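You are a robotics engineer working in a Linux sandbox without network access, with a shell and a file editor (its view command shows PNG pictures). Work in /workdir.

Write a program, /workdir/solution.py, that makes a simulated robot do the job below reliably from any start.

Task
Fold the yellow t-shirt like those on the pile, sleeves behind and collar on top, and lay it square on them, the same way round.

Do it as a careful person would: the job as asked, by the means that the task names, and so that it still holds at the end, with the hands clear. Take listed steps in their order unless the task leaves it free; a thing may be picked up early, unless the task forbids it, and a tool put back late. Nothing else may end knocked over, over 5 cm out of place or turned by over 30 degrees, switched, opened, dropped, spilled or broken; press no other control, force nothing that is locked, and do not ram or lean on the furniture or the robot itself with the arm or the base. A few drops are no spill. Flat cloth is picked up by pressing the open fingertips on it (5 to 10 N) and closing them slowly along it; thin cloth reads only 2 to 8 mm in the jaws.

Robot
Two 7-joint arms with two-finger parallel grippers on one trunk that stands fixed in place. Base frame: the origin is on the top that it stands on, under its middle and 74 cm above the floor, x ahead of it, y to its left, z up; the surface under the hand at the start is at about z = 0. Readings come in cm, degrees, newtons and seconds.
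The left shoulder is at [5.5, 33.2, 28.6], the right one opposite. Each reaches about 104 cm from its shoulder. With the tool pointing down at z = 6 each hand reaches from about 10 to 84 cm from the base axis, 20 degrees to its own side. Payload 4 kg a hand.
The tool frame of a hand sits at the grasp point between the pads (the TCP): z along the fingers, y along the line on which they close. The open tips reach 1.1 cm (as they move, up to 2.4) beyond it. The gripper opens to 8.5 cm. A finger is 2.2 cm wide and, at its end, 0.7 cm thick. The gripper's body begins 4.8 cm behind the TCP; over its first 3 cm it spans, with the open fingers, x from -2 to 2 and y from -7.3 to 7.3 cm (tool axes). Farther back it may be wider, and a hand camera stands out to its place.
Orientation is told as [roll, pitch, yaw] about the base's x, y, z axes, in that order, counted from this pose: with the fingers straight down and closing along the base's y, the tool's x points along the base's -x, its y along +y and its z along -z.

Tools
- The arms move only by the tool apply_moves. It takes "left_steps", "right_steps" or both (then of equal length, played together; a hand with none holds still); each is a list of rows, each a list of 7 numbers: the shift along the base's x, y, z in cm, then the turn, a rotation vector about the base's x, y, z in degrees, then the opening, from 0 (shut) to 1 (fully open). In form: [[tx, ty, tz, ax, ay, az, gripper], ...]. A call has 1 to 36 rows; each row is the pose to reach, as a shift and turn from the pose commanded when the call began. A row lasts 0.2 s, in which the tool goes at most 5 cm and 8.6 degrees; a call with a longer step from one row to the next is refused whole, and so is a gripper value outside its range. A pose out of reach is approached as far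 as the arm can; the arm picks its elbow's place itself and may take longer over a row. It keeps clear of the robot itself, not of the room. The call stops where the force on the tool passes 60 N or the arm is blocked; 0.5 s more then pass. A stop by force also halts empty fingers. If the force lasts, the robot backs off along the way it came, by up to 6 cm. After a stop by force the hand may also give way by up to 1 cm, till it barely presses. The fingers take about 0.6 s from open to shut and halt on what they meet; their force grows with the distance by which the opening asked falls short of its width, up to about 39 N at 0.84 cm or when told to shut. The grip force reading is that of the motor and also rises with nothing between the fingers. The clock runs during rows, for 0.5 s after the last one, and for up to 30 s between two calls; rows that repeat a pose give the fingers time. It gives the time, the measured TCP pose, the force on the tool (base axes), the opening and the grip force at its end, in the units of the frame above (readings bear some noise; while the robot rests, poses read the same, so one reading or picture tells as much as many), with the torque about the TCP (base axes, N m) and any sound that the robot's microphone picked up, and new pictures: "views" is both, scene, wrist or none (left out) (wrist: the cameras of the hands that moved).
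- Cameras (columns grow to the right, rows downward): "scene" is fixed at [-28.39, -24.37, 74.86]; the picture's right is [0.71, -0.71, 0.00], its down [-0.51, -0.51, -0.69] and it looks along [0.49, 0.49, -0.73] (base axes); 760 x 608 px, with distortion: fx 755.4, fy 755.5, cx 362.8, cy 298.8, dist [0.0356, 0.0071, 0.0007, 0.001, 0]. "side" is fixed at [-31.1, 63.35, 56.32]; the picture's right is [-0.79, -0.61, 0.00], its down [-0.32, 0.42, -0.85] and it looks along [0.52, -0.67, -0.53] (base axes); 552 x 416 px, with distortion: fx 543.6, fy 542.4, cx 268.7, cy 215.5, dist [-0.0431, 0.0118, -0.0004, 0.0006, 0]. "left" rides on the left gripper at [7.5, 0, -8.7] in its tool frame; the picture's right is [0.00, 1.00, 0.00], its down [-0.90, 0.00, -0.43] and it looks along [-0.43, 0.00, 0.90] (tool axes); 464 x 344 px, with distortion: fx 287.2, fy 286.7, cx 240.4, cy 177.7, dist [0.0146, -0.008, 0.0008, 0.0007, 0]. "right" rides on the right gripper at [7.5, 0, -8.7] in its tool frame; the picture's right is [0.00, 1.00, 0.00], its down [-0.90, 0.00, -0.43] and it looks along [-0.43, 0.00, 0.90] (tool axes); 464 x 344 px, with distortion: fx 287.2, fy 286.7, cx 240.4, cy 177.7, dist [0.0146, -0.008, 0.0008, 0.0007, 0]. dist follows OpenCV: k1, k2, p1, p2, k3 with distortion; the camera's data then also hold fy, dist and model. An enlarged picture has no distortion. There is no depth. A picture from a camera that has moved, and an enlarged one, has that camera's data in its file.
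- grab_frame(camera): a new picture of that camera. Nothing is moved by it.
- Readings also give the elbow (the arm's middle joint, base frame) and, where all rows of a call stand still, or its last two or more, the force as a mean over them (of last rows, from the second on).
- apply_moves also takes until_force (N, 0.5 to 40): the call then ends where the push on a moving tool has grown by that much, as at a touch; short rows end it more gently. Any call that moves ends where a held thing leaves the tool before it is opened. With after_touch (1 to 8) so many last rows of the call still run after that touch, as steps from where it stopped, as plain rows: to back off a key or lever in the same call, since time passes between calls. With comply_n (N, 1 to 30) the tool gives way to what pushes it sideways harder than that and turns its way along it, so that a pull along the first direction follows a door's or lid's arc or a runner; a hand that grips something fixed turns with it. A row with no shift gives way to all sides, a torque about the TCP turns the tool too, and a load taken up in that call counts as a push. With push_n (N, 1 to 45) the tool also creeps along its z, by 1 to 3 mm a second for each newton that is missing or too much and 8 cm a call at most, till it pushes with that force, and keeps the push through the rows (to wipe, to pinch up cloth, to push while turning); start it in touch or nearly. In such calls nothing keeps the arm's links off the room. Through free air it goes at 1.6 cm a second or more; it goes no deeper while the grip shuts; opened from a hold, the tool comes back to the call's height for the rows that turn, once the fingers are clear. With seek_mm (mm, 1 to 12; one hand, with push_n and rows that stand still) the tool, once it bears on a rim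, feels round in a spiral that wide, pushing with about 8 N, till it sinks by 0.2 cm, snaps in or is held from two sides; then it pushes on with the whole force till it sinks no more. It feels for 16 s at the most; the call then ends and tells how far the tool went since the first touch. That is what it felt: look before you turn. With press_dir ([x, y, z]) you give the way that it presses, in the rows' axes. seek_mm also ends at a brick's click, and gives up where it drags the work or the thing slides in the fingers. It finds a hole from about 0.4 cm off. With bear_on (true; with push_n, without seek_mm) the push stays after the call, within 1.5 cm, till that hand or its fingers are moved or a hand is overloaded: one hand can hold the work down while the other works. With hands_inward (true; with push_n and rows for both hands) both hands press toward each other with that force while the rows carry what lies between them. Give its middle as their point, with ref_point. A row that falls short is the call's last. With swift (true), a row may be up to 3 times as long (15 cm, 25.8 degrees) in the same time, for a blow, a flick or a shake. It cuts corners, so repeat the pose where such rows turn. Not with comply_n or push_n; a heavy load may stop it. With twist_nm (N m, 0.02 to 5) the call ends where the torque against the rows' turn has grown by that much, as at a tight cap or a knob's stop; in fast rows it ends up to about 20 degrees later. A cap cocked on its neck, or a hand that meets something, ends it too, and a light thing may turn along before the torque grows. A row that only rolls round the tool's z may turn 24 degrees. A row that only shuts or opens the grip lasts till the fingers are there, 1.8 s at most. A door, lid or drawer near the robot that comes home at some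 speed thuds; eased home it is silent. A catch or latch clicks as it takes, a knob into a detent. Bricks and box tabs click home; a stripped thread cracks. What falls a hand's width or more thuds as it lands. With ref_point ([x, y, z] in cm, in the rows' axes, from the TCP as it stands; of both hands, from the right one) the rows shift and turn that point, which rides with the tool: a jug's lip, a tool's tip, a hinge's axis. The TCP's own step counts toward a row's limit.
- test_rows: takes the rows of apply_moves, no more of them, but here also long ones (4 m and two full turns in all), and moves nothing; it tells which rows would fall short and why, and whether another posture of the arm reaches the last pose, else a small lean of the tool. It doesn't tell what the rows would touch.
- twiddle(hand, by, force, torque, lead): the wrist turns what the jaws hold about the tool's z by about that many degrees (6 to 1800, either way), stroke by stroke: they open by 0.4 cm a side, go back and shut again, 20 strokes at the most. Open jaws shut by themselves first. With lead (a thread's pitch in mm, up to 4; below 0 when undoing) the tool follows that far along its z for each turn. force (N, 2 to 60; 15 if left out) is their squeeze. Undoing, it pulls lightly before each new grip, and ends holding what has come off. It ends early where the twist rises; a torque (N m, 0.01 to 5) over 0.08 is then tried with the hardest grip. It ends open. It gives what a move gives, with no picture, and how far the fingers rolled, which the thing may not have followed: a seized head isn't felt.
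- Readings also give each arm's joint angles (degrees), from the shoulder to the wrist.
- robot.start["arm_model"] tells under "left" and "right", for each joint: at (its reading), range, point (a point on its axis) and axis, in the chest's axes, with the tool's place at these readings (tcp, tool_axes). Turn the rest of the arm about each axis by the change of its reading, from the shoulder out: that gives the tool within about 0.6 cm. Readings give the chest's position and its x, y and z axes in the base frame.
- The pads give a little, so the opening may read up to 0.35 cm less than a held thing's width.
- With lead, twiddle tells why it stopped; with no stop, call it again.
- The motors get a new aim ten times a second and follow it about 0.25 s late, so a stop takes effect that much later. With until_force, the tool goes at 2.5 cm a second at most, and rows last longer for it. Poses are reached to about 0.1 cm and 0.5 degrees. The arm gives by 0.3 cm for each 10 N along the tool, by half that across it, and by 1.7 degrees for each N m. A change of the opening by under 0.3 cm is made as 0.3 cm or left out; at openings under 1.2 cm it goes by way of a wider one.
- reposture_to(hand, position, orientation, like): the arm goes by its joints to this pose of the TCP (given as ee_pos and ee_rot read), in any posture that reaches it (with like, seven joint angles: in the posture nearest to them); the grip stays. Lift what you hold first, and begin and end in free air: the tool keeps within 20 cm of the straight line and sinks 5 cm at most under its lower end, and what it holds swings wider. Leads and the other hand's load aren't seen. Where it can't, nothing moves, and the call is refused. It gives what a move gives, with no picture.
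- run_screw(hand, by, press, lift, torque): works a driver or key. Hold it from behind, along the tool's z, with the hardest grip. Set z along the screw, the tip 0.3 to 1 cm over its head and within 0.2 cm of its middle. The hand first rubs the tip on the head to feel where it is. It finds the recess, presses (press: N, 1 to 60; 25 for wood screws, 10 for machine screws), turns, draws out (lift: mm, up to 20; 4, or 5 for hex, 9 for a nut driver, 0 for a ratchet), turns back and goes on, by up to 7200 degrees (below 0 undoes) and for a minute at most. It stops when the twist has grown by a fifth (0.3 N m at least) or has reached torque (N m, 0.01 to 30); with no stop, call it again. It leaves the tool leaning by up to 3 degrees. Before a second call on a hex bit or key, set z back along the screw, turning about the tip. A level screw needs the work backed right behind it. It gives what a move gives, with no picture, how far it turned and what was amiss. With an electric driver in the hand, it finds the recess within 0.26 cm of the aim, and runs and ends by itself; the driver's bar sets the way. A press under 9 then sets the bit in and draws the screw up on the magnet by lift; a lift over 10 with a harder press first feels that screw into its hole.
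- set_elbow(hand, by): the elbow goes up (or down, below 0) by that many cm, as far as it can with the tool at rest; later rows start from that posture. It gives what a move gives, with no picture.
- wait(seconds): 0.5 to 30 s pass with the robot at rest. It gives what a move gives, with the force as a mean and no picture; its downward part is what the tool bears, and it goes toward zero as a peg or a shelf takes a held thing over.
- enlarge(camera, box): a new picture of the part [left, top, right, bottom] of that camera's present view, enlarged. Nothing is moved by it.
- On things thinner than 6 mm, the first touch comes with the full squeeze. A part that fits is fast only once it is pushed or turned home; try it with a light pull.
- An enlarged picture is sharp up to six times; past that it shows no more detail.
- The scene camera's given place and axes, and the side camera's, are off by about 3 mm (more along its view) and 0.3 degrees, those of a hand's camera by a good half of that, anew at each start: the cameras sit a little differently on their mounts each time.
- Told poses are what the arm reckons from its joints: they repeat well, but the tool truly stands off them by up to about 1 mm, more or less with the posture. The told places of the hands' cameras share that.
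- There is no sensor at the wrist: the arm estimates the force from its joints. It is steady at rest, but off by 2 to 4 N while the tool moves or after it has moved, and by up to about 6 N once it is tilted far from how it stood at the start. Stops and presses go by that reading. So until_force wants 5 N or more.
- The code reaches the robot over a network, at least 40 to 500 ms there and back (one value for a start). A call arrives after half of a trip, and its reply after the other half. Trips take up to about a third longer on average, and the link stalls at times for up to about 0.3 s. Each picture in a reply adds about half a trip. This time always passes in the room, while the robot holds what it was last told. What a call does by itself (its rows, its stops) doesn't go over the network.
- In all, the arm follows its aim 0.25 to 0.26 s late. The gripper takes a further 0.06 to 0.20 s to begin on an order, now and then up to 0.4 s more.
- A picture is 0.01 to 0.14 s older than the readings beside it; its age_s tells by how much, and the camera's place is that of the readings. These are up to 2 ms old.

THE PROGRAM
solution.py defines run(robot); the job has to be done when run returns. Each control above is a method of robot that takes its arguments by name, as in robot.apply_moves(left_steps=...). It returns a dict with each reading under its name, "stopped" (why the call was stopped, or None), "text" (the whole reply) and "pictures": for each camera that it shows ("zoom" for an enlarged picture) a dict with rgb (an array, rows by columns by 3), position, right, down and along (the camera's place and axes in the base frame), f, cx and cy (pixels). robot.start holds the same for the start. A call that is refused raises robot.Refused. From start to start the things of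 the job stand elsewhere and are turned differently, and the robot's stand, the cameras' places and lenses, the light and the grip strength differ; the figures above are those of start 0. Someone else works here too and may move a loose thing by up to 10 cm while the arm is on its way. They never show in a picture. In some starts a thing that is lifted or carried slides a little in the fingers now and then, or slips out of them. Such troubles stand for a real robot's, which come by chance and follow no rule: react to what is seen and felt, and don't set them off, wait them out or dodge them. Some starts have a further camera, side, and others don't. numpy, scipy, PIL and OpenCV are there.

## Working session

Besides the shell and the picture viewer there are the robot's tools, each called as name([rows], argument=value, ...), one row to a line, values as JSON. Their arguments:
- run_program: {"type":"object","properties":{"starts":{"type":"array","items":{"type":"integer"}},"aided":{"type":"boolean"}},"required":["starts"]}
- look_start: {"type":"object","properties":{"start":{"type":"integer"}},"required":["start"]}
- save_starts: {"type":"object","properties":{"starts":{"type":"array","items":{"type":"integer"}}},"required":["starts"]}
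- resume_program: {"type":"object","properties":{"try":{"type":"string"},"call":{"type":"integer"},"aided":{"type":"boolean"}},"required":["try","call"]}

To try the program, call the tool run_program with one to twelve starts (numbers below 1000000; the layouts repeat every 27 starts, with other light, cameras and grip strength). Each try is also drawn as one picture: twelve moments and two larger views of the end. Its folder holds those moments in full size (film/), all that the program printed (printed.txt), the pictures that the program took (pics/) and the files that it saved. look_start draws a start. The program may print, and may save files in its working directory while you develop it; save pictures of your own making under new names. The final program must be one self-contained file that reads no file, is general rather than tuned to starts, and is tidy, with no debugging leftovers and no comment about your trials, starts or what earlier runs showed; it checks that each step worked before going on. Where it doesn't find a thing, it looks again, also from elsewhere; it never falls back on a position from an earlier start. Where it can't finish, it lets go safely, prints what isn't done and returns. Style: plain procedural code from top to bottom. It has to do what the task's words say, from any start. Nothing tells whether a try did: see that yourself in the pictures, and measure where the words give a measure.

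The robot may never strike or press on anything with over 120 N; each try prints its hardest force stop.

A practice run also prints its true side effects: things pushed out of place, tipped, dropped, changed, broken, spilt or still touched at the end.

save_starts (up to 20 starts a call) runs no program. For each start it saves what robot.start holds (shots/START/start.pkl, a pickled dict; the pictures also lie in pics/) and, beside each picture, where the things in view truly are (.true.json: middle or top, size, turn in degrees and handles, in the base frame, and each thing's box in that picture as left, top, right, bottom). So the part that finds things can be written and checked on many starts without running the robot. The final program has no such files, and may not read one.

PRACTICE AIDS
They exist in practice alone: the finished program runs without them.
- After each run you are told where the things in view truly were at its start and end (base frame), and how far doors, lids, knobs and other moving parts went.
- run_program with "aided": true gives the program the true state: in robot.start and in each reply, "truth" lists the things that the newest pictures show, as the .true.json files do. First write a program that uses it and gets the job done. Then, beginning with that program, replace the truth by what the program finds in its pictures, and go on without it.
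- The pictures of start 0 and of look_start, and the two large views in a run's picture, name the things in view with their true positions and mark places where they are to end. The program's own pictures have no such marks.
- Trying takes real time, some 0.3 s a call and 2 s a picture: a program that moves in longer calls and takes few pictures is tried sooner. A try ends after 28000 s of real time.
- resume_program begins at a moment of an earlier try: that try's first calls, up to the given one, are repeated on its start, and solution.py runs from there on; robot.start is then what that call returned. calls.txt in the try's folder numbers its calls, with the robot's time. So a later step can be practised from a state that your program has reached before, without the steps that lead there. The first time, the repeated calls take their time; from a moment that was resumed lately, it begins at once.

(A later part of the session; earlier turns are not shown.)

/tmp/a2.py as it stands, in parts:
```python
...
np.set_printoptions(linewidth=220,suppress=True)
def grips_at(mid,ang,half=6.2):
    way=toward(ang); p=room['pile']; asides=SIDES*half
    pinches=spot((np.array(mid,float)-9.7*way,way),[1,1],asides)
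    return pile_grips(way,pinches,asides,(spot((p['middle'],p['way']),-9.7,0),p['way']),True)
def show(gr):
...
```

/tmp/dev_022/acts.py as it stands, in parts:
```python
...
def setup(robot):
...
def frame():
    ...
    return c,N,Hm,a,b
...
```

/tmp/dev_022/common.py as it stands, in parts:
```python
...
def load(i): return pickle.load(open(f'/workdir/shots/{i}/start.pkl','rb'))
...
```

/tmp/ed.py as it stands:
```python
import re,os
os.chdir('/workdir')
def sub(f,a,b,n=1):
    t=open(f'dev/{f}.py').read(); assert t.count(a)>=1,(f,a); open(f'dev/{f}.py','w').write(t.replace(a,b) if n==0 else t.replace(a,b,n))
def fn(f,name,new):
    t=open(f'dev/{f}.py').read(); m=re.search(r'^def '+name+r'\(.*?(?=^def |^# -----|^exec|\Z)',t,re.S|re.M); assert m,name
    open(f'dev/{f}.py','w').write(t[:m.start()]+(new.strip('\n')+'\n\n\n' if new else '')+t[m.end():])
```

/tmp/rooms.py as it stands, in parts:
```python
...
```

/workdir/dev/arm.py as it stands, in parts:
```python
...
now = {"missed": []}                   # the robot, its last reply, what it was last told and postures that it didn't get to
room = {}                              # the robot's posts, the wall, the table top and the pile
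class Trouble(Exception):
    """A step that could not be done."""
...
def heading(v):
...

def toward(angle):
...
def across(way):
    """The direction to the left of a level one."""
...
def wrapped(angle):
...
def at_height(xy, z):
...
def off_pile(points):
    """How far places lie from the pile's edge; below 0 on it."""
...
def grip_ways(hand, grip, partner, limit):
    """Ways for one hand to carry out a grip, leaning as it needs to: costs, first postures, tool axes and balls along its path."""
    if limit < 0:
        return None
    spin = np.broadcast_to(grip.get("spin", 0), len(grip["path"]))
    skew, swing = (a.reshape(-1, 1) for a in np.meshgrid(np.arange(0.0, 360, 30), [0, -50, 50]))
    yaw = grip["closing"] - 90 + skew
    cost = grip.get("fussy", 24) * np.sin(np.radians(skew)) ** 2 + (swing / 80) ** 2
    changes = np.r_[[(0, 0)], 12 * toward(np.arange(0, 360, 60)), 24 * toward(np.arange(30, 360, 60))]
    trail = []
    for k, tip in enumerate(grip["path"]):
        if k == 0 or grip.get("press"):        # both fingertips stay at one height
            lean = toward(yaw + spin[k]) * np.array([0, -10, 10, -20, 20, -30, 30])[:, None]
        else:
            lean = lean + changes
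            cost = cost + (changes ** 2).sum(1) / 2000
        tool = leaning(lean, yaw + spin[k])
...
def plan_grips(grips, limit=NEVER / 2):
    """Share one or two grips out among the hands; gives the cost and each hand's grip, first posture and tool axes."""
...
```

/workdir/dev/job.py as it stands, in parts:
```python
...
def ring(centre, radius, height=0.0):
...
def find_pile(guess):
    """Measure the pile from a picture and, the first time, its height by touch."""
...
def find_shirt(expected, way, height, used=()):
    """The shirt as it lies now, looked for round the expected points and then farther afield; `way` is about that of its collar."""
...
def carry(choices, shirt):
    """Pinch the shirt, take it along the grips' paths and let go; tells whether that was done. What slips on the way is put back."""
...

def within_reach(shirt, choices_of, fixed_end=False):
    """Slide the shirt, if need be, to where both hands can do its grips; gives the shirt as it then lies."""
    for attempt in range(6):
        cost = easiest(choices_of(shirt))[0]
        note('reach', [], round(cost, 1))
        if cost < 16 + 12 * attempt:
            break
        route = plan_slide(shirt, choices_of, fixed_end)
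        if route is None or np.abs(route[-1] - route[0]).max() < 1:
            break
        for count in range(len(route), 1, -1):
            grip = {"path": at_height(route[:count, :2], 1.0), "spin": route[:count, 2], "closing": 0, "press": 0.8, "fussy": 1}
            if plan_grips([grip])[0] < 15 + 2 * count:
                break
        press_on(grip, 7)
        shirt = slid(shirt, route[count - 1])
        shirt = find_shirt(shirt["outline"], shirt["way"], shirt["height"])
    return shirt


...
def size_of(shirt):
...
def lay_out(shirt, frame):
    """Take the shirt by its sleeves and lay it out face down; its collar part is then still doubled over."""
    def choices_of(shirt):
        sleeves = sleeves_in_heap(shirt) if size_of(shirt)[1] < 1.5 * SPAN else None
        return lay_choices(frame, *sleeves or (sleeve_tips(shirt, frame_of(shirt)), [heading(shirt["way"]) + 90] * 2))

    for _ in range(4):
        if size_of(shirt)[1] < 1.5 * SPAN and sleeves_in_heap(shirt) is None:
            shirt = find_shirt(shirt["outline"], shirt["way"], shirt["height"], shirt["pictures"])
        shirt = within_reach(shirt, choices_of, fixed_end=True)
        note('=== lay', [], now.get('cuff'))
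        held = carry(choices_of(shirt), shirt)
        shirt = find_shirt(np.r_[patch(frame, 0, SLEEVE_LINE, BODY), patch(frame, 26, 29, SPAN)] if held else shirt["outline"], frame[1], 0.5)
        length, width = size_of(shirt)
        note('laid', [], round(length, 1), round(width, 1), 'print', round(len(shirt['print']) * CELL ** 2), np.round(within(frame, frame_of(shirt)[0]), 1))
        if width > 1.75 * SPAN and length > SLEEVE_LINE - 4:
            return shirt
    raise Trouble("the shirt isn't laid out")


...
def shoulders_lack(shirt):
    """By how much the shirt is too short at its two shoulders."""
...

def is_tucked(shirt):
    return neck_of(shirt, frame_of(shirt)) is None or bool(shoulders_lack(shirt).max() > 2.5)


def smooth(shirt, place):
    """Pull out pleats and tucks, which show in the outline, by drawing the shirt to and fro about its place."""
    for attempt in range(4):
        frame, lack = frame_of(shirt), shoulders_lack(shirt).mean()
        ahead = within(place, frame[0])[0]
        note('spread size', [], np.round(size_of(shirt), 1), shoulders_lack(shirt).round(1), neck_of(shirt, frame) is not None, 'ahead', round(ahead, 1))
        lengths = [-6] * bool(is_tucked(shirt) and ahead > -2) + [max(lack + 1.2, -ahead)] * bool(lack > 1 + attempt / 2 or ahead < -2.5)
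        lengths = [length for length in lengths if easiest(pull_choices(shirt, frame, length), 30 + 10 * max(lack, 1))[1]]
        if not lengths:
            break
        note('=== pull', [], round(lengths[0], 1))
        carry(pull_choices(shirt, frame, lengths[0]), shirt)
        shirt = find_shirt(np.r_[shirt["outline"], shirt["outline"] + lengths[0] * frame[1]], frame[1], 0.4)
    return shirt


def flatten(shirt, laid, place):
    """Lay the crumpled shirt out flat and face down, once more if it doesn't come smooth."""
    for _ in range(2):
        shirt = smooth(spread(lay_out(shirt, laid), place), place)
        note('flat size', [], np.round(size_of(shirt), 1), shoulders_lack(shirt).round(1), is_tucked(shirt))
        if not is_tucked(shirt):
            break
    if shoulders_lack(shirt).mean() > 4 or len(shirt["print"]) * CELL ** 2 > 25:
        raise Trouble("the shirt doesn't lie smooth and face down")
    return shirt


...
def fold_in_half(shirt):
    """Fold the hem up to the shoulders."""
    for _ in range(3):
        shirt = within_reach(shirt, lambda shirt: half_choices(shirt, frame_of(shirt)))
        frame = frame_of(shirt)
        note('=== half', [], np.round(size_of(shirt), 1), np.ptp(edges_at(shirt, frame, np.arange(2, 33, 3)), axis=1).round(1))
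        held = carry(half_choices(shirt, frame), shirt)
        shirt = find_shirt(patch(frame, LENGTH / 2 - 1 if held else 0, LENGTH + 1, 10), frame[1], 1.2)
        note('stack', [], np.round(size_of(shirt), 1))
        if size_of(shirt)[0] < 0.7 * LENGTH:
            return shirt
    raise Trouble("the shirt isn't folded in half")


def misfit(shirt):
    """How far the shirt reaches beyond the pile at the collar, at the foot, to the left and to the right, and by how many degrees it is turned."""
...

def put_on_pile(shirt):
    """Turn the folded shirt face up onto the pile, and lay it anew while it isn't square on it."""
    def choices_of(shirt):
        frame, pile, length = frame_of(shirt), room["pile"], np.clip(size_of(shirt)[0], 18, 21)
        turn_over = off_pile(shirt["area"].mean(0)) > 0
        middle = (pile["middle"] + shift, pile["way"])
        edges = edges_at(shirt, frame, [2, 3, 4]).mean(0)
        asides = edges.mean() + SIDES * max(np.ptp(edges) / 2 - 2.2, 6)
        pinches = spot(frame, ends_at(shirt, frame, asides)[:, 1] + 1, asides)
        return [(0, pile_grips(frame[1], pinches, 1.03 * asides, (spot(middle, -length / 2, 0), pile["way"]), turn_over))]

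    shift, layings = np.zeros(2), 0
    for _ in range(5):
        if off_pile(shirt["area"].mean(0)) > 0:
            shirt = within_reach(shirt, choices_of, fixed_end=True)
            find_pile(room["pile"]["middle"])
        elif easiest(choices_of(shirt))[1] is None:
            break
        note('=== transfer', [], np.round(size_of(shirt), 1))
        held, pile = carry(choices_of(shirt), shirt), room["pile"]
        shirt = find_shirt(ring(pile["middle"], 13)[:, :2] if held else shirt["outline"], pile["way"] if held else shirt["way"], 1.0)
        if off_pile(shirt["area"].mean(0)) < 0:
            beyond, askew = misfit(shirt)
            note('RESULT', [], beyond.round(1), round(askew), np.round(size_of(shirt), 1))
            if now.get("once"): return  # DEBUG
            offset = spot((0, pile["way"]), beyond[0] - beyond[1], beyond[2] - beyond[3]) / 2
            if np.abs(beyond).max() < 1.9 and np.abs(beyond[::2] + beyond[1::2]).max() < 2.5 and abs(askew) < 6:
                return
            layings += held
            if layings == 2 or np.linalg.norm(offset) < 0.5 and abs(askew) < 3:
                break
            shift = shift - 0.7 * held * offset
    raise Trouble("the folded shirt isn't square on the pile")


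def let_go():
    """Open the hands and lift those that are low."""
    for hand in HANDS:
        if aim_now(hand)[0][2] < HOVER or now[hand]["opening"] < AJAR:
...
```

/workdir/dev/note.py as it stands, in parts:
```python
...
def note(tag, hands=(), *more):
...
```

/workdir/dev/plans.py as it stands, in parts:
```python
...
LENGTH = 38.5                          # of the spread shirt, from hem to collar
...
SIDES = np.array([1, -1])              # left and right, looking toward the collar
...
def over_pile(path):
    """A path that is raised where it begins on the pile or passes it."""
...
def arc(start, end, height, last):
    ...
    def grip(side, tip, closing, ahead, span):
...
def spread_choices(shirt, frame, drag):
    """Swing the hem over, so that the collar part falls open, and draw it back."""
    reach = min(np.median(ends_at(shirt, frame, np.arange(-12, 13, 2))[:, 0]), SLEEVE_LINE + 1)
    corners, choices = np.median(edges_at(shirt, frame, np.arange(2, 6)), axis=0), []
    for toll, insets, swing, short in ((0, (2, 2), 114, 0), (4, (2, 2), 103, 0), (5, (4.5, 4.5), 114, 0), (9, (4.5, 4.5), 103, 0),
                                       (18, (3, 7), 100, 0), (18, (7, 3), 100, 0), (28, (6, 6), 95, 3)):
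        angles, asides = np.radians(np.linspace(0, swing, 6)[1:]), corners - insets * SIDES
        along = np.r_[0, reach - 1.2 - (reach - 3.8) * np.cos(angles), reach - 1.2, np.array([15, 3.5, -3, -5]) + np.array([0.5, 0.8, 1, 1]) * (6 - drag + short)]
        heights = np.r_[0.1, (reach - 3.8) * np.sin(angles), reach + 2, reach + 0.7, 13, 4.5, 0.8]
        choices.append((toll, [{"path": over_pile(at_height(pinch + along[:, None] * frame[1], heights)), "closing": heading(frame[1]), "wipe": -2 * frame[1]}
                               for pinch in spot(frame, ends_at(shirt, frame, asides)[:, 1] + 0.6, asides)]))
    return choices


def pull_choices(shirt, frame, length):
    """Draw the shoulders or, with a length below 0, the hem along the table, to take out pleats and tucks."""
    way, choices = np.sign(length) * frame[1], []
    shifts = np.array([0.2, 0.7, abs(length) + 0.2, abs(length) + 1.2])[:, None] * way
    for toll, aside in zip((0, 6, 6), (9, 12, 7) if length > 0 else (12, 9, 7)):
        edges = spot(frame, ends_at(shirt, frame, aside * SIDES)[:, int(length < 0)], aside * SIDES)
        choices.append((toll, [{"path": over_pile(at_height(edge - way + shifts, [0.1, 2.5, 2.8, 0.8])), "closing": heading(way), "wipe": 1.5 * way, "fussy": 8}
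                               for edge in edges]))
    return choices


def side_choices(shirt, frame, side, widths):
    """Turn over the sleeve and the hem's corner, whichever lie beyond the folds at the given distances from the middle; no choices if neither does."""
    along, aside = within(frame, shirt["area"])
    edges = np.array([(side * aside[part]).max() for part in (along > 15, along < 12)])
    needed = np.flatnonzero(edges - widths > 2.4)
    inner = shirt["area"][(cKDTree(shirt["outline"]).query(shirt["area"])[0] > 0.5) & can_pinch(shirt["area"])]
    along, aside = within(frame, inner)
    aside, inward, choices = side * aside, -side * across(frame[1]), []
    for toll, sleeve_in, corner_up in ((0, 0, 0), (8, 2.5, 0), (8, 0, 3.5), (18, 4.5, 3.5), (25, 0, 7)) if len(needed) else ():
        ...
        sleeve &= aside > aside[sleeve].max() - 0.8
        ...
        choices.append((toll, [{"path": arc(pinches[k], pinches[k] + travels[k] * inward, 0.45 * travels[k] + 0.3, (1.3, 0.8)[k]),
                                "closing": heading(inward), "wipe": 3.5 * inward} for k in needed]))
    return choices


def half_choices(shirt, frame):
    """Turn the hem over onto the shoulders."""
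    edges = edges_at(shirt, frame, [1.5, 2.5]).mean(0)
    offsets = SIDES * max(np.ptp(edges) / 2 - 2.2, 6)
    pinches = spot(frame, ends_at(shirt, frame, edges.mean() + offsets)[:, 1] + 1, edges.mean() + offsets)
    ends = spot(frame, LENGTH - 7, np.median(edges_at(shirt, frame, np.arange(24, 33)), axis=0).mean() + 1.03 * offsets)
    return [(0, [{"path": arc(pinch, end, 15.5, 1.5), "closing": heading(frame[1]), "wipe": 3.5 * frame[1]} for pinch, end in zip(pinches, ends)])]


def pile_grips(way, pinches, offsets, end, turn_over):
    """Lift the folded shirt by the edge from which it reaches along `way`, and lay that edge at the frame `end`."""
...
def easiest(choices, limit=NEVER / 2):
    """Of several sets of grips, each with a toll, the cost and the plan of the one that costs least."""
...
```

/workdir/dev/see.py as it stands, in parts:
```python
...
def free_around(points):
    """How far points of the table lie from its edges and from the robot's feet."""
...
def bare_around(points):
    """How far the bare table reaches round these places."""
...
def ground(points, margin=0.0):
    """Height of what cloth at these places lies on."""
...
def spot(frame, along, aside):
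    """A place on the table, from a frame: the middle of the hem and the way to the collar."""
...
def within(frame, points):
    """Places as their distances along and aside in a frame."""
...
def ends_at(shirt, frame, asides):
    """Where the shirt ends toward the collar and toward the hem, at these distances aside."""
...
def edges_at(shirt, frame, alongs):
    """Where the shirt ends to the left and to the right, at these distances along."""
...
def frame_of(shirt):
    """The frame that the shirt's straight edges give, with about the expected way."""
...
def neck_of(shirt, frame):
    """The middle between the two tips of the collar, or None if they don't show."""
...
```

View /workdir/dev/v.png

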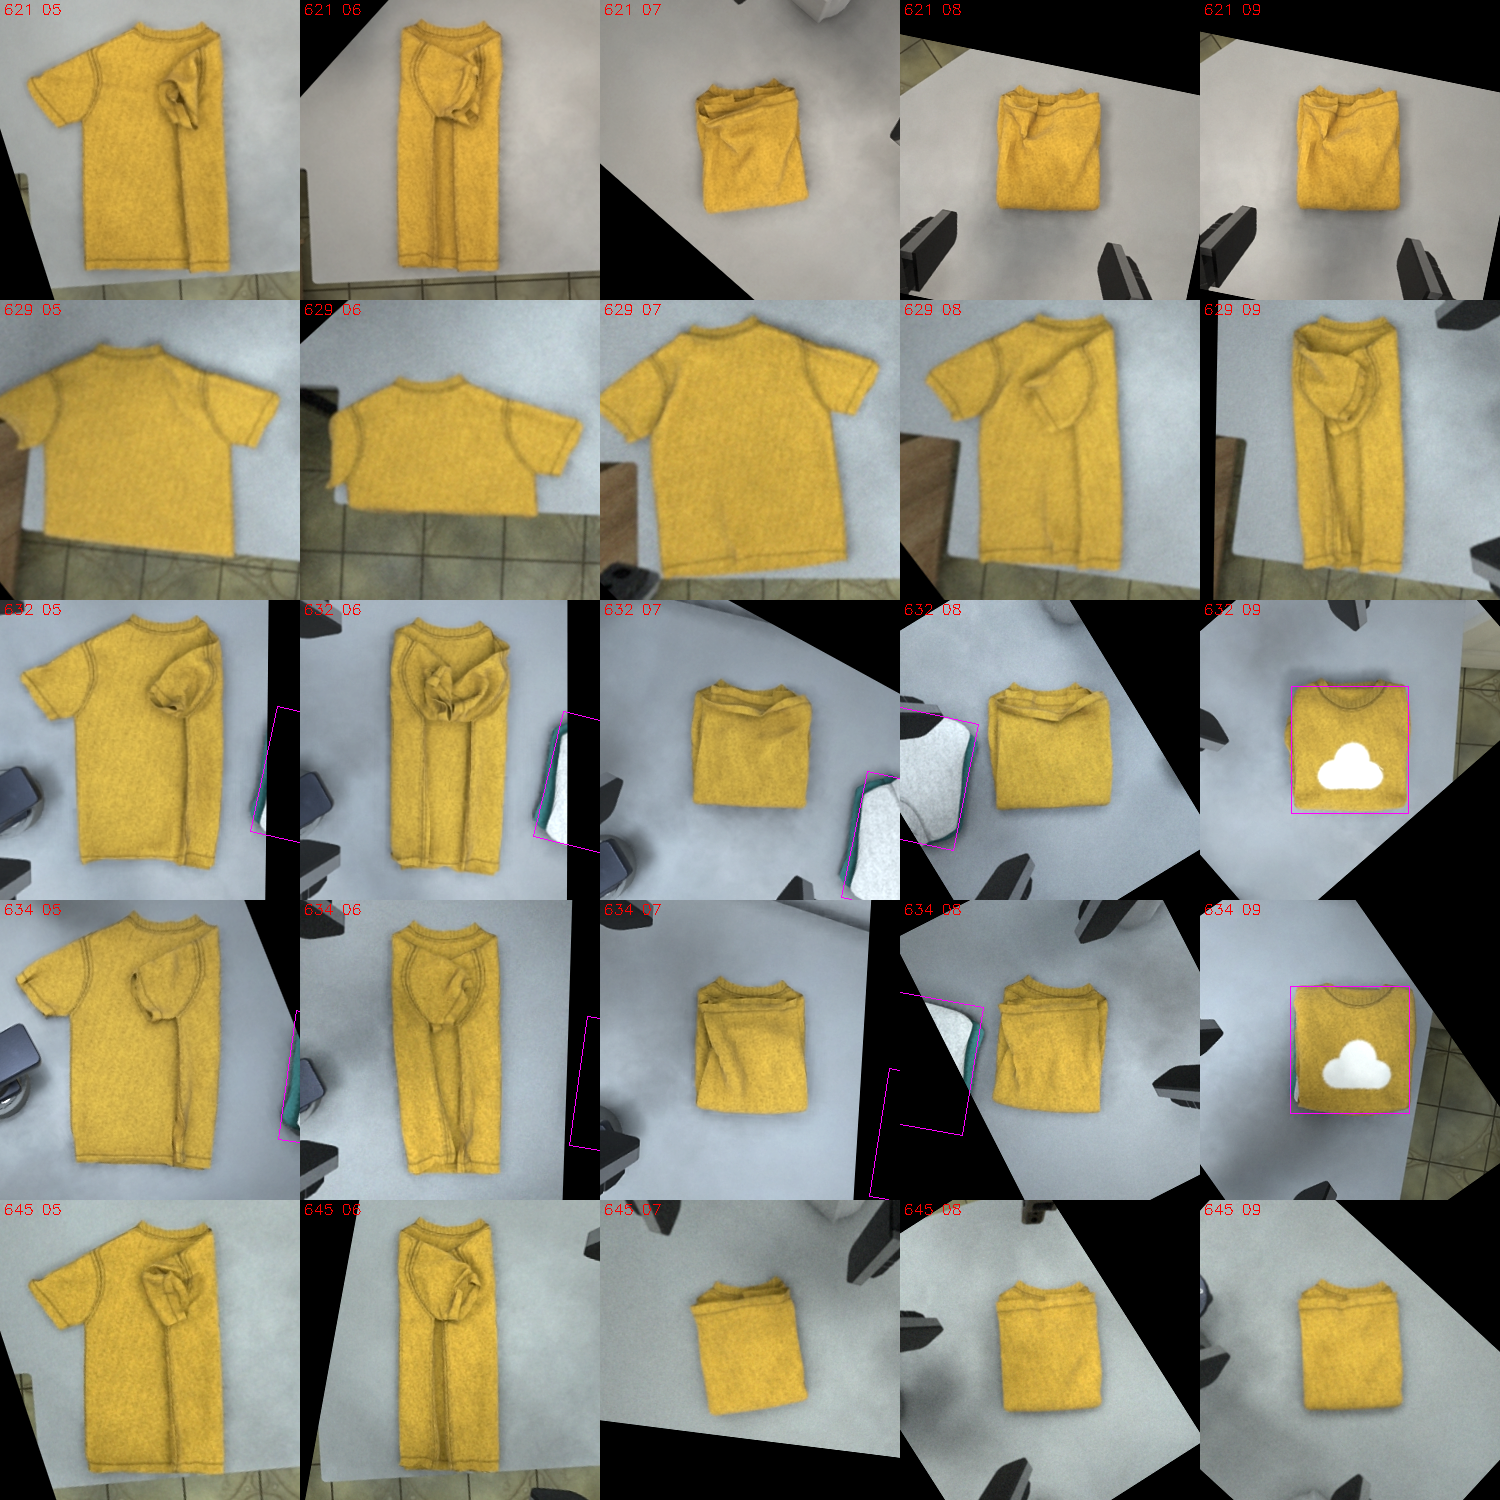

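```bash
cd /workdir; cat > /tmp/t11.py <<'E'
import sys,glob,re
import numpy as np
for r in sys.argv[1:]:
  for d in sorted(glob.glob(f'/workdir/runs/{r}_start*'),key=lambda d:int(d.split('start')[-1])%27):
    t=open(d+'/log.txt').read()
    for part in t.split('=== side')[1:]:
        pl=re.findall(r'\] plan (\S+) (.*)',part.split('carried')[0]); re_=re.search(r'reached \[([^\]]*)\]',part,re.S)
        if not pl or not re_: continue
        R=np.array(re_[1].split(),float)
        G=re.findall(r"'(left|right)': \(\[[^\]]*\], \[([^\]]*)\], (\d+)",pl[-1][1])
        mv=re.findall(r'\] move \w+ .*\n((?:     (?:left|right) .*\n){1,2})',part)
        g=lambda m:{h:(float(z),float(o)) for h,z,o in re.findall(r'(left|right) .* F \[\S+ \S+ (\S+)\] open (\S+)',m)}
        print(d[-12:],'%2d'%(int(d.split('start')[-1])%27),re.sub(r'\s+',' ',part.split('\n')[0]).ljust(20),'cost',pl[-1][0].rjust(5),'sleeve %.1f mid %.1f hem %.1f'%(np.median(R[10:]),np.median(R[5:9]),np.median(R[:3])),' '.join(f"{h[0]} sk{k} tilt{np.degrees(np.arccos(-float(z.split(',')[2]))):.0f} o{g(mv[1]).get(h,(0,0))[1]}" for h,z,k in G))
E
python /tmp/t11.py 022 023
```

```text
022_start594  0  1 [9.3 8.1]         cost  28.5 sleeve 6.3 mid 6.8 hem 6.9 r sk150 tilt20 o0.41 l sk0 tilt11 o0.24
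022_start599  5  1 [9.3 8.1]         cost   7.4 sleeve 8.8 mid 8.9 hem 8.7 l sk0 tilt0 o0.17 r sk0 tilt0 o0.23
022_start600  6  -1 [9.3 8.1]        cost  20.2 sleeve 8.9 mid 8.4 hem 6.5 l sk0 tilt0 o0.37 r sk0 tilt11 o0.41
022_start606 12  1 [9.3 8.1]         cost  25.1 sleeve 9.1 mid 7.2 hem 4.1 r sk150 tilt20 o0.36 l sk0 tilt0 o0.36
022_start607 13  1 [9.3 8.1]         cost  24.8 sleeve 9.6 mid 9.3 hem 8.5 r sk0 tilt20 o0.2 l sk0 tilt0 o0.28
022_start610 16  -1 [9.3 8.1]        cost  14.8 sleeve 7.0 mid 7.4 hem 7.5 l sk150 tilt20 o0.29 r sk0 tilt11 o0.24
022_start612 18  1 [9.3 8.1]         cost  32.0 sleeve 8.7 mid 8.7 hem 8.5 l sk0 tilt11 o0.32 r sk30 tilt30 o0.32
022_start613 19  1 [9.3 8.1]         cost  11.2 sleeve 8.3 mid 8.4 hem 8.1 l sk0 tilt0 o0.29 r sk0 tilt0 o0.2
022_start617 23  1 [9.3 8.1]         cost  18.4 sleeve 7.5 mid 8.1 hem 8.2 r sk30 tilt20 o0.29 l sk0 tilt11 o0.25
022_start618 24  -1 [9.3 8.1]        cost  20.6 sleeve 9.2 mid 8.7 hem 7.7 l sk0 tilt30 o0.17 r sk0 tilt11 o0.24
023_start621  0  -1 [9. 8.] 2        cost  21.8 sleeve 7.5 mid 7.5 hem 7.7 l sk30 tilt0 o0.19 r sk0 tilt0 o0.24
023_start621  0  1 [9.8 8.1] 2       cost  10.6 sleeve 7.8 mid 7.9 hem 7.5 l sk0 tilt11 o0.41 r sk150 tilt11 o0.35
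023_start623  2  -1 [9. 8.] 2        cost  24.4 sleeve 8.2 mid 8.3 hem 7.3 l sk0 tilt0 o0.24 r sk0 tilt11 o0.41
023_start623  2  1 [9.4 8.3] 2       cost  10.7 sleeve 9.4 mid 9.1 hem 8.4 r sk0 tilt0 o0.24 l sk30 tilt0 o0.27
023_start625  4  -1 [9. 8.] 2        cost  12.2 sleeve 8.7 mid 8.9 hem 8.4 l sk0 tilt0 o0.28 r sk0 tilt11 o0.28
023_start625  4  1 [9.1 7.8] 2       cost  29.3 sleeve 8.8 mid 9.0 hem 8.2 l sk0 tilt20 o0.2 r sk0 tilt11 o0.31
023_start627  6  -1 [9. 8.] 2        cost  18.5 sleeve 8.1 mid 8.2 hem 8.0 l sk0 tilt0 o0.24 r sk0 tilt11 o0.2
023_start627  6  1 [9.5 8. ] 2       cost  11.1 sleeve 9.6 mid 9.6 hem 9.1 r sk0 tilt0 o0.24 l sk0 tilt0 o0.24
023_start629  8  -1 [9. 8.] 2        cost  11.4 sleeve 7.0 mid 7.5 hem 7.5 l sk150 tilt11 o0.32 r sk0 tilt0 o0.19
023_start629  8  1 [10. 8.2] 2       cost   4.8 sleeve 9.3 mid 8.8 hem 7.9 l sk0 tilt11 o0.35 r sk0 tilt0 o0.26
023_start632 11  -1 [9. 8.] 2        cost  18.5 sleeve 8.4 mid 8.2 hem 7.4 l sk0 tilt0 o0.51 r sk0 tilt11 o0.25
023_start632 11  1 [9.3 8.3] 2       cost  20.4 sleeve 8.9 mid 9.1 hem 9.1 r sk0 tilt0 o0.29 l sk0 tilt0 o0.29
023_start633 12  1 [9. 8.] 2         cost  10.9 sleeve 8.9 mid 9.4 hem 10.2 r sk0 tilt11 o0.4 l sk0 tilt0 o0.24
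023_start633 12  -1 [9. 7.] 2        cost   9.3 sleeve 9.6 mid 8.0 hem 6.9 r sk0 tilt0 o0.19 l sk0 tilt11 o0.29
023_start634 13  -1 [9. 8.] 2        cost   9.8 sleeve 8.4 mid 8.2 hem 7.5 l sk0 tilt0 o0.41 r sk0 tilt11 o0.24
023_start634 13  1 [9.3 8.2] 2       cost  14.7 sleeve 8.4 mid 7.9 hem 6.9 r sk0 tilt0 o0.24 l sk30 tilt11 o0.28
023_start639 18  1 [9. 8.] 2         cost  16.4 sleeve 8.2 mid 8.2 hem 8.2 l sk0 tilt0 o0.41 r sk0 tilt0 o0.27
023_start639 18  -1 [9.4 7.9] 2      cost  14.1 sleeve 8.4 mid 8.4 hem 8.5 r sk0 tilt11 o0.27 l sk0 tilt11 o0.24
023_start645 24  -1 [9. 8.] 2        cost  11.3 sleeve 6.5 mid 6.8 hem 6.8 l sk30 tilt0 o0.36 r sk0 tilt0 o0.28
023_start645 24  1 [10. 8.6] 2       cost  11.9 sleeve 8.0 mid 8.2 hem 8.2 l sk0 tilt11 o0.31 r sk150 tilt11 o0.36
023_start647 26  -1 [9. 8.] 2        cost  19.2 sleeve 8.9 mid 9.0 hem 8.2 l sk0 tilt0 o0.25 r sk0 tilt20 o0.25
023_start647 26  1 [9. 7.9] 2        cost  15.9 sleeve 8.6 mid 8.4 hem 7.1 r sk0 tilt0 o0.25 l sk30 tilt0 o0.39
```

```bash
cd /tmp; export OMP_NUM_THREADS=1 OPENBLAS_NUM_THREADS=1; cat > a3.py <<'E'
from a2 import *
import time
l=int(sys.argv[1]); setup(l); R=[]; t=time.time()
for x in range(-44,30,6):
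  for y in range(-4,44,5):
    for ang in range(150,290,15):
        way=toward(ang); c=spot((np.array([x,y],float),way),np.array([1,1,-1,-1,0,0,1,-1])*9.7,np.array([1,-1,1,-1,1,-1,0,0])*8.7)
        if bare_around(c).min()<0.5: continue
        gr=[dict(g,fussy=300) for g in grips_at((x,y),ang)]
        R.append((round(float(plan_grips(gr,70)[0]),1),x,y,ang))
R.sort(); print(l,len(R),time.time()-t,R[:25])
show([dict(g,fussy=300) for g in grips_at(R[0][1:3],R[0][3])])
E
python a3.py 0 & python a3.py 8; wait
```

```text
0 460 45.44762396812439 [(18.4, -8, 16, 240), (24.8, -20, 21, 240), (25.5, -26, 21, 225), (26.4, -32, 21, 240), (28.5, -26, 21, 240), (29.9, -32, 26, 225), (32.3, -20, 16, 255), (33.0, -26, 26, 225), (35.1, -38, 21, 240), (35.4, -26, 16, 240), (35.8, 4, 16, 270), (44.1, -26, 16, 255), (45.8, -32, 16, 255), (47.2, -32, 21, 225), (1000.0, -44, 21, 225), (1000.0, -38, 16, 225), (1000.0, -38, 21, 150), (1000.0, -38, 21, 165), (1000.0, -38, 21, 180), (1000.0, -38, 21, 195), (1000.0, -38, 21, 210), (1000.0, -38, 21, 225), (1000.0, -38, 21, 255), (1000.0, -38, 21, 270), (1000.0, -38, 21, 285)]
cost 18.4 path 0.0
  right skew 0
    x  [ 2 -1 -4 -6  1  7 13 20 26 32 39 38 35 30 26 23]
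    y  [ 20  16  10   7   6   5   4   3   2   1   0   0  -3  -6  -9 -11]
    lean along [ 0  0 12 32 27 16  5  5  6  7  7  7  7  7  7  7]
    lean aside [-10 -10 -10 -21 -10 -10 -11 -11 -10 -10 -10 -10 -10 -10 -10 -10]
    clear [ 2.3  6.9  2.4  3.   5.1  9.  13.6 15.5 12.9  9.2  5.4  5.9 10.4 16.3 16.7 11. ]
  left skew 0
    x  [ -9 -12 -15 -17 -10  -3   4  11  17  24  31  31  27  22  19  16]
    y  [27 22 16 14 13 13 12 12 11 11 10 10  7  4  1 -1]
    lean along [  0   0  -6   0  -1  -8 -13 -14 -14 -14 -24 -24 -24 -15  -4  -4]
    lean aside [30 30 20  9  9 19  7  6  5  5 11 11 11  4  8  8]
    clear [4.2 7.6 7.4 7.3 4.1 5.  4.1 3.1 3.6 5.3 6.4 7.  7.1 7.  7.  2.3]
  apart [2.8 6.4 4.6 6.2 8.6 9.1 8.5 8.4 8.4 8.3 8.7 8.7 8.7 8.  8.5 8.5]
8 492 50.655773878097534 [(16.9, -8, 16, 240), (22.6, -20, 21, 240), (23.0, -26, 21, 225), (24.5, -26, 21, 240), (25.0, -32, 26, 225), (28.3, -32, 21, 240), (29.6, 22, 11, 195), (30.6, -20, 16, 255), (30.7, -26, 26, 225), (34.4, 4, 16, 270), (37.0, -38, 21, 240), (37.3, 16, 6, 225), (42.0, 16, 11, 195), (42.2, 16, 16, 150), (42.8, 16, 11, 150), (45.6, -32, 21, 225), (45.6, -26, 16, 240), (47.4, 16, 16, 165), (60.3, 28, 16, 150), (1000.0, -44, 21, 225), (1000.0, -38, 16, 225), (1000.0, -38, 21, 150), (1000.0, -38, 21, 165), (1000.0, -38, 21, 180), (1000.0, -38, 21, 195)]
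cost 16.9 path 0.1
  right skew 0
    x  [ 2 -1 -4 -6  0  6 12 18 24 30 36 42 41 38 34 31 29]
    y  [ 20  16  10   7   6   5   4   3   1   0  -1  -2  -3  -6 -11 -14 -17]
    lean along [ 0  0 12 32 27 15  4  4  4  4  5  5  5  5  5  5  5]
    lean aside [-10 -10 -10 -21 -11 -11 -11 -11 -11 -11 -11 -11 -11 -11 -11 -11 -11]
    clear [ 2.3  6.9  2.4  3.   4.7  8.2 12.5 15.2 15.1 11.7  8.4  5.1  5.6 10.1 16.  16.8 11.1]
  left skew 0
    x  [ -9 -12 -15 -17 -10  -4   2   8  14  20  26  32  32  29  25  22  20]
    y  [27 22 16 14 13 12 11 10  9  8  7  6  6  2 -2 -6 -9]
    lean along [  0   0  -6   0   0  -7  -7 -13 -13 -13 -13  -9  -9 -14 -14 -14  -2]
    lean aside [30 30 20  9  9 19 19  8  8  7  7 18 18  7  7  7  9]
    clear [4.2 7.6 7.4 7.3 4.9 4.  3.2 5.  5.4 6.5 7.  6.4 7.  7.  7.  7.1 3.5]
  apart [2.8 6.4 4.6 6.2 8.3 9.2 9.2 8.6 8.5 8.5 8.5 9.1 9.1 8.5 8.5 8.5 8.6]
```

```bash
cd /workdir; cat > /tmp/t12.py <<'E'
import sys,glob,re
import numpy as np
from scipy.spatial.transform import Rotation as R
for r in sys.argv[1:]:
  for d in sorted(glob.glob(f'/workdir/runs/{r}_start*'),key=lambda d:int(d.split('start')[-1])%27):
    t=open(d+'/log.txt').read()
    for part in t.split('=== transfer')[1:2]:
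        mv=re.findall(r'\] move \w+ .*\n((?:     (?:left|right) .*\n){2})',part.split('carried')[0]); res=re.search(r'RESULT(.*)',part)
        if len(mv)<4 or not res: continue
        def g(m):
            o={}
            for h,p,a,F in re.findall(r'(left|right) (\[.*?\]) (\[.*?\]) F (\[.*?\])',m):
                T=R.from_euler('xyz',eval(a),degrees=True).as_matrix()@np.diag([-1,1,-1]); o[h]=(np.array(eval(p))+1.5*T[:,2],T,np.array(eval(F)))
            u=o['left'][0]-o['right'][0]; n=np.linalg.norm(u); u/=n
            return n,[round(np.degrees(np.arcsin(o[h][1][:,2]@u))) for h in('left','right')],round(float((o['right'][2]-o['left'][2])@u/2),1)
        a,b=g(mv[1]),g(mv[-2])
        print(d[-12:],'%2d'%(int(d.split('start')[-1])%27),part.split('\n')[0],'dist %.1f>%.1f'%(a[0],b[0]),'lean',a[1],b[1],'tension',a[2],b[2],'|',re.sub(r'\s+',' ',res[1]))
E
python /tmp/t12.py 022 023; python -c "
import pickle; s=pickle.load(open('/workdir/shots/621/start.pkl','rb')); print(s['arm_model']['left']['range'])"
```

```text
022_start594  0  [19.3 16.6]  dist 12.3>12.9 lean [-8, 21] [0, 41] tension -0.8 1.0 |  [-1.1 0. 0.7 -0.7] 0 [19.3 18.5] 
022_start599  5  [18.5 17.2]  dist 12.9>13.3 lean [-10, 11] [-3, 8] tension 0.5 1.0 |  [-0.2 -0.4 0.5 -0.6] 3 [19.2 18.1] 
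022_start600  6  [19.3 18.6]  dist 14.1>15.0 lean [-1, 0] [-12, 10] tension 1.4 0.4 |  [0.6 0.6 1.5 0.4] 2 [21.5 20.6] 
022_start606 12  [17.8 24.3]  dist 19.3>20.1 lean [-2, -1] [-4, 3] tension -0.7 -1.0 |  [ 1.1 -2.5 4.2 1.7] 1 [18.7 24.6] 
022_start607 13  [17.4 18.4]  dist 12.1>12.7 lean [-12, 9] [-21, 7] tension -2.5 -1.0 |  [-0.4 -1. 1.4 -0.2] 0 [18.9 19.8] 
022_start610 16  [19.2 16.6]  dist 12.0>12.3 lean [-9, 8] [0, 9] tension 2.5 3.7 |  [ 0.6 0.3 1.6 -0.8] 7 [21.4 19.1] 
022_start613 19  [19.1 17.2]  dist 12.7>13.4 lean [0, 11] [-11, 6] tension -0.8 0.8 |  [-1. 0.3 -0.8 0.9] -3 [19.5 18.6] 
022_start617 23  [18.8 17.6]  dist 13.2>13.3 lean [-10, 0] [-1, -13] tension -0.3 -0.3 |  [-0.3 0. 0.7 -0.3] 1 [19.9 18.5] 
022_start618 24  [18.4 18.6]  dist 13.2>14.1 lean [-9, 0] [-3, 19] tension 3.3 1.7 |  [-0. -0.8 1.7 1.3] -4 [19.4 20.9] 
023_start621  0  [18.6 15.7]  dist 12.0>12.4 lean [9, 9] [-3, 17] tension 2.2 3.7 |  [ 0.9 1.1 -1.2 0.7] -8 [21.2 17.2] 
023_start623  2  [19.4 18.1]  dist 14.0>14.4 lean [-10, 10] [-31, 8] tension -0.5 2.2 |  [ 0.6 -0.1 -0.6 0. ] 1 [20.7 17.9] 
023_start625  4  [18.8 19.1]  dist 15.1>15.6 lean [0, 0] [-12, 8] tension -0.6 2.1 |  [ 0.7 -0.4 1. 0.4] -1 [20.7 20.3] 
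023_start627  6  [20.  17.9]  dist 13.2>14.1 lean [0, 11] [-13, 9] tension 0.6 1.7 |  [-0.3 0.5 0.5 0.1] 3 [20.2 19. ] 
023_start629  8  [19.5 16.8]  dist 12.6>12.8 lean [-8, 1] [-6, 2] tension -0.2 2.4 |  [ 0.2 2. -0.4 -1. ] -3 [22.2 16.8] 
023_start632 11  [18.8 18.6]  dist 13.3>13.9 lean [-1, 10] [-10, 9] tension 0.6 0.8 |  [ 0.3 -0.7 0.5 -0. ] 0 [19.6 18.9] 
023_start633 12  [18.3 35.2]  dist 23.1>23.4 lean [-1, 0] [-3, 3] tension 1.4 -0.2 |  [ 1.5 -1.9 5.7 5.9] 3 [20.2 30.1] 
023_start634 13  [19.9 16.3]  dist 12.1>12.6 lean [-10, 9] [-10, 9] tension -0.2 1.3 |  [-0.3 -0.2 -0.9 0.7] -1 [19.5 18.3] 
023_start639 18  [18.7 17.8]  dist 13.4>14.0 lean [-11, 10] [1, 18] tension -0.1 0.2 |  [-0.2 -0.2 -1.2 0.2] -1 [19.8 17.3] 
023_start645 24  [19.5 15.1]  dist 12.2>12.8 lean [-8, 21] [1, 41] tension 1.4 2.8 |  [ 1.2 -1.6 1.6 1.2] -7 [20.3 20.8] 
023_start647 26  [19.9 17.6]  dist 13.2>13.7 lean [-11, 10] [-8, 9] tension 1.0 0.2 |  [ 0.7 -0.7 0.2 -0.8] 2 [20.1 18. ] 
[[-175.0, 175.0], [-126.0, 126.0], [-175.0, 175.0], [2.0, 145.0], [-175.0, 175.0], [-117.0, 117.0], [-175.0, 175.0]]
```

```bash
cd /workdir; cp -r dev /tmp/dev_023; python - <<'E'
import sys; sys.path.insert(0,'/tmp')
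from ed import *
sub('arm','''    skew, swing = (a.reshape(-1, 1) for a in np.meshgrid(np.arange(0.0, 360, 30), [0, -50, 50]))
    yaw = grip["closing"] - 90 + skew
    cost = grip.get("fussy", 24) * np.sin(np.radians(skew)) ** 2 + (swing / 80) ** 2
''','''    skews = np.array([0, -15, 15, -30, 30] if grip["fussy"] > 30 else [0, -30, 30, -60, 60, 90], float)
    skew, swing = (a.reshape(-1, 1) for a in np.meshgrid(np.r_[skews, skews + 180], [0, -50, 50]))
    yaw = grip["closing"] - 90 + skew
    cost = grip["fussy"] * np.sin(np.radians(skew)) ** 2 + (swing / 80) ** 2
''')
sub('plans','''"closing": heading(frame[1]), "wipe": -2 * frame[1]}
                               for pinch in spot(frame, ends_at(shirt, frame, asides)[:, 1] + 0.6, asides)]))''','''"closing": heading(frame[1]), "fussy": 24,
                                "wipe": -2 * frame[1]} for pinch in spot(frame, ends_at(shirt, frame, asides)[:, 1] + 0.6, asides)]))''')
sub('plans','"closing": heading(inward), "wipe": 3.5 * inward}','"closing": heading(inward), "fussy": 50, "wipe": 3.5 * inward}')
fn('plans','half_choices','''
def half_choices(shirt, frame):
    """Turn the hem over onto the shoulders."""
    edges = edges_at(shirt, frame, [1.5, 2.5]).mean(0)
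    offsets = SIDES * max(np.ptp(edges) / 2 - 2.2, 6)
    pinches = spot(frame, ends_at(shirt, frame, edges.mean() + offsets)[:, 1] + 1, edges.mean() + offsets)
    ends = spot(frame, LENGTH - 7, np.median(edges_at(shirt, frame, np.arange(24, 33)), axis=0).mean() + 1.03 * offsets)
    return [(toll, [{"path": arc(pinch, end, height, 1.5), "closing": heading(frame[1]), "fussy": 50, "wipe": 3.5 * frame[1]} for pinch, end in zip(pinches, ends)])
            for toll, height in ((0, 15.5), (15, 11))]
''')
fn('plans','pile_grips','''
def pile_grips(way, pinches, offsets, end, turn_over, lean_over):
    """Lift the folded shirt by the edge from which it reaches along `way`, going that way by `lean_over`, and lay that edge at the frame `end`."""
    spin = wrapped(heading(-end[1] if turn_over else end[1]) - heading(way))
    middle = np.mean(pinches - offsets[:, None] * across(way), axis=0) + lean_over * way
    shares = np.linspace(0, 1, 3 + int(max(np.linalg.norm(spot(end, 23, 0) - middle) / 8, abs(spin) / 25)))
    top, base, grips = room["pile"]["top"], ground(pinches.mean(0) + 9 * way), []
    for pinch, offset in zip(pinches, offsets):
        lift = at_height(pinch + np.array([0, 0.33, 0.8])[:, None] * lean_over * way, base + np.array([0.3, 11, 19]))
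        flight = middle + shares[:, None] * (spot(end, 23, 0) - middle) + offset * across(toward(heading(way) + spin * shares))
        landing = at_height(spot(end, [22.5, 18, 12, 7.3, 3.9], -offset if turn_over else offset), top + np.array([18.4, 16, 12, 7, 1.3]))
        grips.append({"path": np.r_[lift, at_height(flight, top + 24), landing], "closing": heading(way), "fussy": 120, "opening": 0.5,
                      "spin": spin * np.r_[0, 0, 0, shares, np.ones(5)], "wipe": -3 * end[1], "pause": len(shares) + 2})
    return grips
''')
E
cd /tmp; export OMP_NUM_THREADS=1 OPENBLAS_NUM_THREADS=1; sed -i 's/def grips_at(mid,ang,half=6.2):/def grips_at(mid,ang,half=6.2,lo=15):/; s/p\[.way.\]),True)/p["way"]),True,lo)/' a2.py; cat > a3.py <<'E'
from a2 import *
import time
l=int(sys.argv[1]); setup(l)
for lo in (15,7,0):
  R=[]; t=time.time()
  for x in range(-44,30,6):
   for y in range(-4,44,5):
    for ang in range(150,290,15):
        way=toward(ang); c=spot((np.array([x,y],float),way),np.array([1,1,-1,-1,0,0,1,-1])*9.7,np.array([1,-1,1,-1,1,-1,0,0])*8.7)
        if bare_around(c).min()<0.5: continue
        R.append((round(float(plan_grips(grips_at((x,y),ang,lo=lo),50)[0]),1),x,y,ang))
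  R.sort(); print(l,lo,sum(r[0]<30 for r in R),sum(r[0]<50 for r in R),round(time.time()-t),R[:14])
E
python a3.py 0 & python a3.py 8; wait
```

```text
0 15 9 35 59 [(18.4, -8, 16, 240), (24.8, -20, 21, 240), (25.5, -26, 21, 225), (26.4, -32, 21, 240), (26.6, 4, 16, 270), (28.3, -26, 21, 240), (29.0, -20, 16, 255), (29.1, -20, 21, 225), (29.9, -32, 26, 225), (32.4, -14, 16, 255), (33.0, -26, 26, 225), (35.1, -38, 21, 240), (35.4, -26, 16, 240), (36.0, -32, 21, 225)]
0 7 26 52 61 [(11.2, -14, 11, 255), (12.8, -20, 11, 255), (13.5, -14, 16, 240), (13.7, -20, 16, 240), (16.5, -14, 11, 240), (16.9, -8, 16, 240), (17.6, -26, 21, 225), (19.0, -20, 11, 240), (19.2, -26, 16, 240), (20.0, -20, 16, 225), (20.9, -20, 11, 270), (21.0, -14, 16, 225), (22.1, -26, 16, 255), (22.5, -26, 11, 255)]
0 0 35 51 61 [(9.5, -14, 6, 255), (9.9, -20, 11, 240), (10.4, -14, 11, 240), (11.8, -14, 11, 255), (12.2, -26, 16, 240), (12.2, -20, 6, 270), (12.2, -20, 16, 240), (12.4, -14, 6, 270), (13.7, -20, 11, 255), (14.1, -26, 11, 255), (14.2, -20, 16, 225), (14.3, -14, 16, 240), (18.2, -20, 6, 255), (20.3, -32, 21, 240)]
8 15 10 40 62 [(16.9, -8, 16, 240), (22.6, -20, 21, 240), (23.0, -26, 21, 225), (24.5, -26, 21, 240), (25.0, -32, 26, 225), (25.0, -20, 21, 225), (25.7, 4, 16, 270), (28.3, -32, 21, 240), (29.6, 22, 11, 195), (29.8, -32, 21, 225), (30.5, -20, 16, 255), (30.7, -26, 26, 225), (32.2, -14, 16, 255), (33.6, -14, 21, 240)]
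8 7 27 58 66 [(9.7, -14, 11, 255), (11.8, -20, 16, 240), (11.8, -14, 16, 240), (13.9, -14, 11, 240), (14.9, -8, 16, 240), (16.1, -26, 21, 225), (16.5, -26, 16, 240), (17.0, -20, 11, 255), (17.6, -20, 11, 240), (17.7, -14, 16, 225), (18.1, -20, 16, 225), (18.8, -26, 16, 255), (20.3, -32, 16, 240), (20.3, -26, 11, 255)]
8 0 41 65 72 [(7.0, -14, 6, 255), (7.5, -20, 11, 240), (8.0, -14, 6, 270), (8.5, -14, 11, 240), (9.1, -14, 11, 255), (10.3, -20, 11, 255), (10.4, -26, 16, 240), (10.7, -20, 16, 240), (11.3, -26, 11, 255), (11.3, -20, 6, 270), (12.2, -20, 16, 225), (12.3, -14, 16, 240), (16.0, -20, 6, 255), (18.0, -26, 21, 225)]
```

```bash
cd /workdir; python - <<'E'
import sys; sys.path.insert(0,'/tmp')
from ed import *
sub('plans','''        edges = spot(frame, ends_at(shirt, frame, aside * SIDES)[:, int(length < 0)], aside * SIDES)
        choices.append((toll, [{"path": over_pile(at_height(edge - way + shifts, [0.1, 2.5, 2.8, 0.8])), "closing": heading(way), "wipe": 1.5 * way, "fussy": 8}
                               for edge in edges]))
''','''        edges = spot(frame, ends_at(shirt, frame, aside * SIDES)[:, int(length < 0)], aside * SIDES)
        if free_around(edges + length * frame[1]).min() > 0:
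            choices.append((toll, [{"path": over_pile(at_height(edge - way + shifts, [0.1, 2.5, 2.8, 0.8])), "closing": heading(way), "fussy": 8,
                                    "wipe": 1.5 * way} for edge in edges]))
''')
fn('job','is_tucked','''
def is_tucked(shirt, leeway):
    """Whether the collar doesn't show, or a shoulder falls short by more than the leeway."""
    return neck_of(shirt, frame_of(shirt)) is None or bool(shoulders_lack(shirt).max() > leeway)
''')
fn('job','smooth','''
def smooth(shirt, place):
    """Pull out pleats and tucks, which show in the outline, by drawing the shirt to and fro about its place."""
    for attempt in range(5):
        frame, lack, tucked = frame_of(shirt), shoulders_lack(shirt).mean(), is_tucked(shirt, 2.5 + attempt / 2)
        ahead = within(place, frame[0])[0]
        note('spread size', [], np.round(size_of(shirt), 1), shoulders_lack(shirt).round(1), neck_of(shirt, frame) is not None, 'ahead', round(ahead, 1))
        lengths = [-6] * bool(tucked and ahead > -2 or ahead > 5)
        lengths += [max(lack + 1.2, -ahead, tucked * (6 - ahead))] * bool(tucked and ahead < 4 or lack > 1 + attempt / 2 or ahead < -2.5)
        lengths = [length for length in lengths if easiest(pull_choices(shirt, frame, length), 30 + 10 * max(lack, 1))[1]]
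        if not lengths:
            break
        note('=== pull', [], round(lengths[0], 1))
        carry(pull_choices(shirt, frame, lengths[0]), shirt)
        shirt = find_shirt(np.r_[shirt["outline"], shirt["outline"] + lengths[0] * frame[1]], frame[1], 0.4)
    return shirt
''')
sub('job','''shoulders_lack(shirt).round(1), is_tucked(shirt))
        if not is_tucked(shirt):''','''shoulders_lack(shirt).round(1), is_tucked(shirt, 4.5))
        if not is_tucked(shirt, 4.5):''')
sub('job','''def within_reach(shirt, choices_of, fixed_end=False):
    """Slide the shirt, if need be, to where both hands can do its grips; gives the shirt as it then lies."""''','''def within_reach(shirt, choices_of, bearable, fixed_end):
    """Slide the shirt, if its grips cost more than is bearable, to where both hands can do them; gives the shirt as it then lies."""''')
sub('job','if cost < 16 + 12 * attempt:','if cost < bearable + 12 * attempt:')
sub('job','within_reach(shirt, choices_of, fixed_end=True)','within_reach(shirt, choices_of, 16, fixed_end=True)',0)
sub('job','within_reach(shirt, lambda shirt: half_choices(shirt, frame_of(shirt)))','within_reach(shirt, lambda shirt: half_choices(shirt, frame_of(shirt)), 100, fixed_end=False)')
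fn('job','holding','''
def holding(plan):
    """Whether the jaws are as far apart as the layers of each grip keep them."""
    return all(grip.get("thickness", 0.06) < now["reply"][hand + "_opening"] < 1.6 for hand, grip in plan.items())
''')
fn('job','put_on_pile','''
def put_on_pile(shirt):
    """Turn the folded shirt face up onto the pile, and lay it anew while it isn't square on it."""
    def choices_of(shirt):
        frame, pile, length = frame_of(shirt), room["pile"], np.clip(size_of(shirt)[0], 18, 21)
        turn_over = off_pile(shirt["area"].mean(0)) > 0
        end = (spot((pile["middle"] + shift, pile["way"]), -length / 2, 0), pile["way"])
        edges = edges_at(shirt, frame, [2, 3, 4]).mean(0)
        asides = edges.mean() + SIDES * max(np.ptp(edges) / 2 - 2.2, 5.6)
        pinches = spot(frame, ends_at(shirt, frame, asides)[:, 1] + 1 + 0.5 * bool(misses), asides)
        return [(toll, [dict(grip, thickness=0.06 if misses > 1 else 0.35) for grip in pile_grips(frame[1], pinches, 1.03 * asides, end, turn_over, lean_over)])
                for toll, lean_over in ((0, 15), (2 if turn_over else 10, 5))]

    shift, layings, misses = np.zeros(2), 0, 0
    while misses < 4:
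        if off_pile(shirt["area"].mean(0)) > 0:
            shirt = within_reach(shirt, choices_of, 16, fixed_end=True)
            if not misses:
                find_pile(room["pile"]["middle"])
        elif easiest(choices_of(shirt))[1] is None:
            break
        note('=== transfer', [], np.round(size_of(shirt), 1))
        held, pile = carry(choices_of(shirt), shirt), room["pile"]
        shirt = find_shirt(ring(pile["middle"], 13)[:, :2] if held else shirt["outline"], pile["way"] if held else shirt["way"], 1.0)
        if not held or off_pile(shirt["area"].mean(0)) > 0:
            misses += 1
            continue
        beyond, askew = misfit(shirt)
        note('RESULT', [], beyond.round(1), round(askew), np.round(size_of(shirt), 1))
        if np.abs(beyond).max() < 2.2 and np.abs(beyond[::2] + beyond[1::2]).max() < 2.5 and abs(askew) < 6.5:
            return
        offset = spot((0, pile["way"]), beyond[0] - beyond[1], beyond[2] - beyond[3]) / 2
        layings += 1
        if layings == 3 or np.linalg.norm(offset) < 0.5 and abs(askew) < 3 and layings == 2:
            break
        shift, misses = shift - 0.7 * offset, 0
    raise Trouble("the folded shirt isn't square on the pile")
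''')
E
grep -n '"closing"' dev/*.py | grep -v fussy | cut -c1-150
```

```text
dev/arm.py:218:    yaw = grip["closing"] - 90 + skew
```

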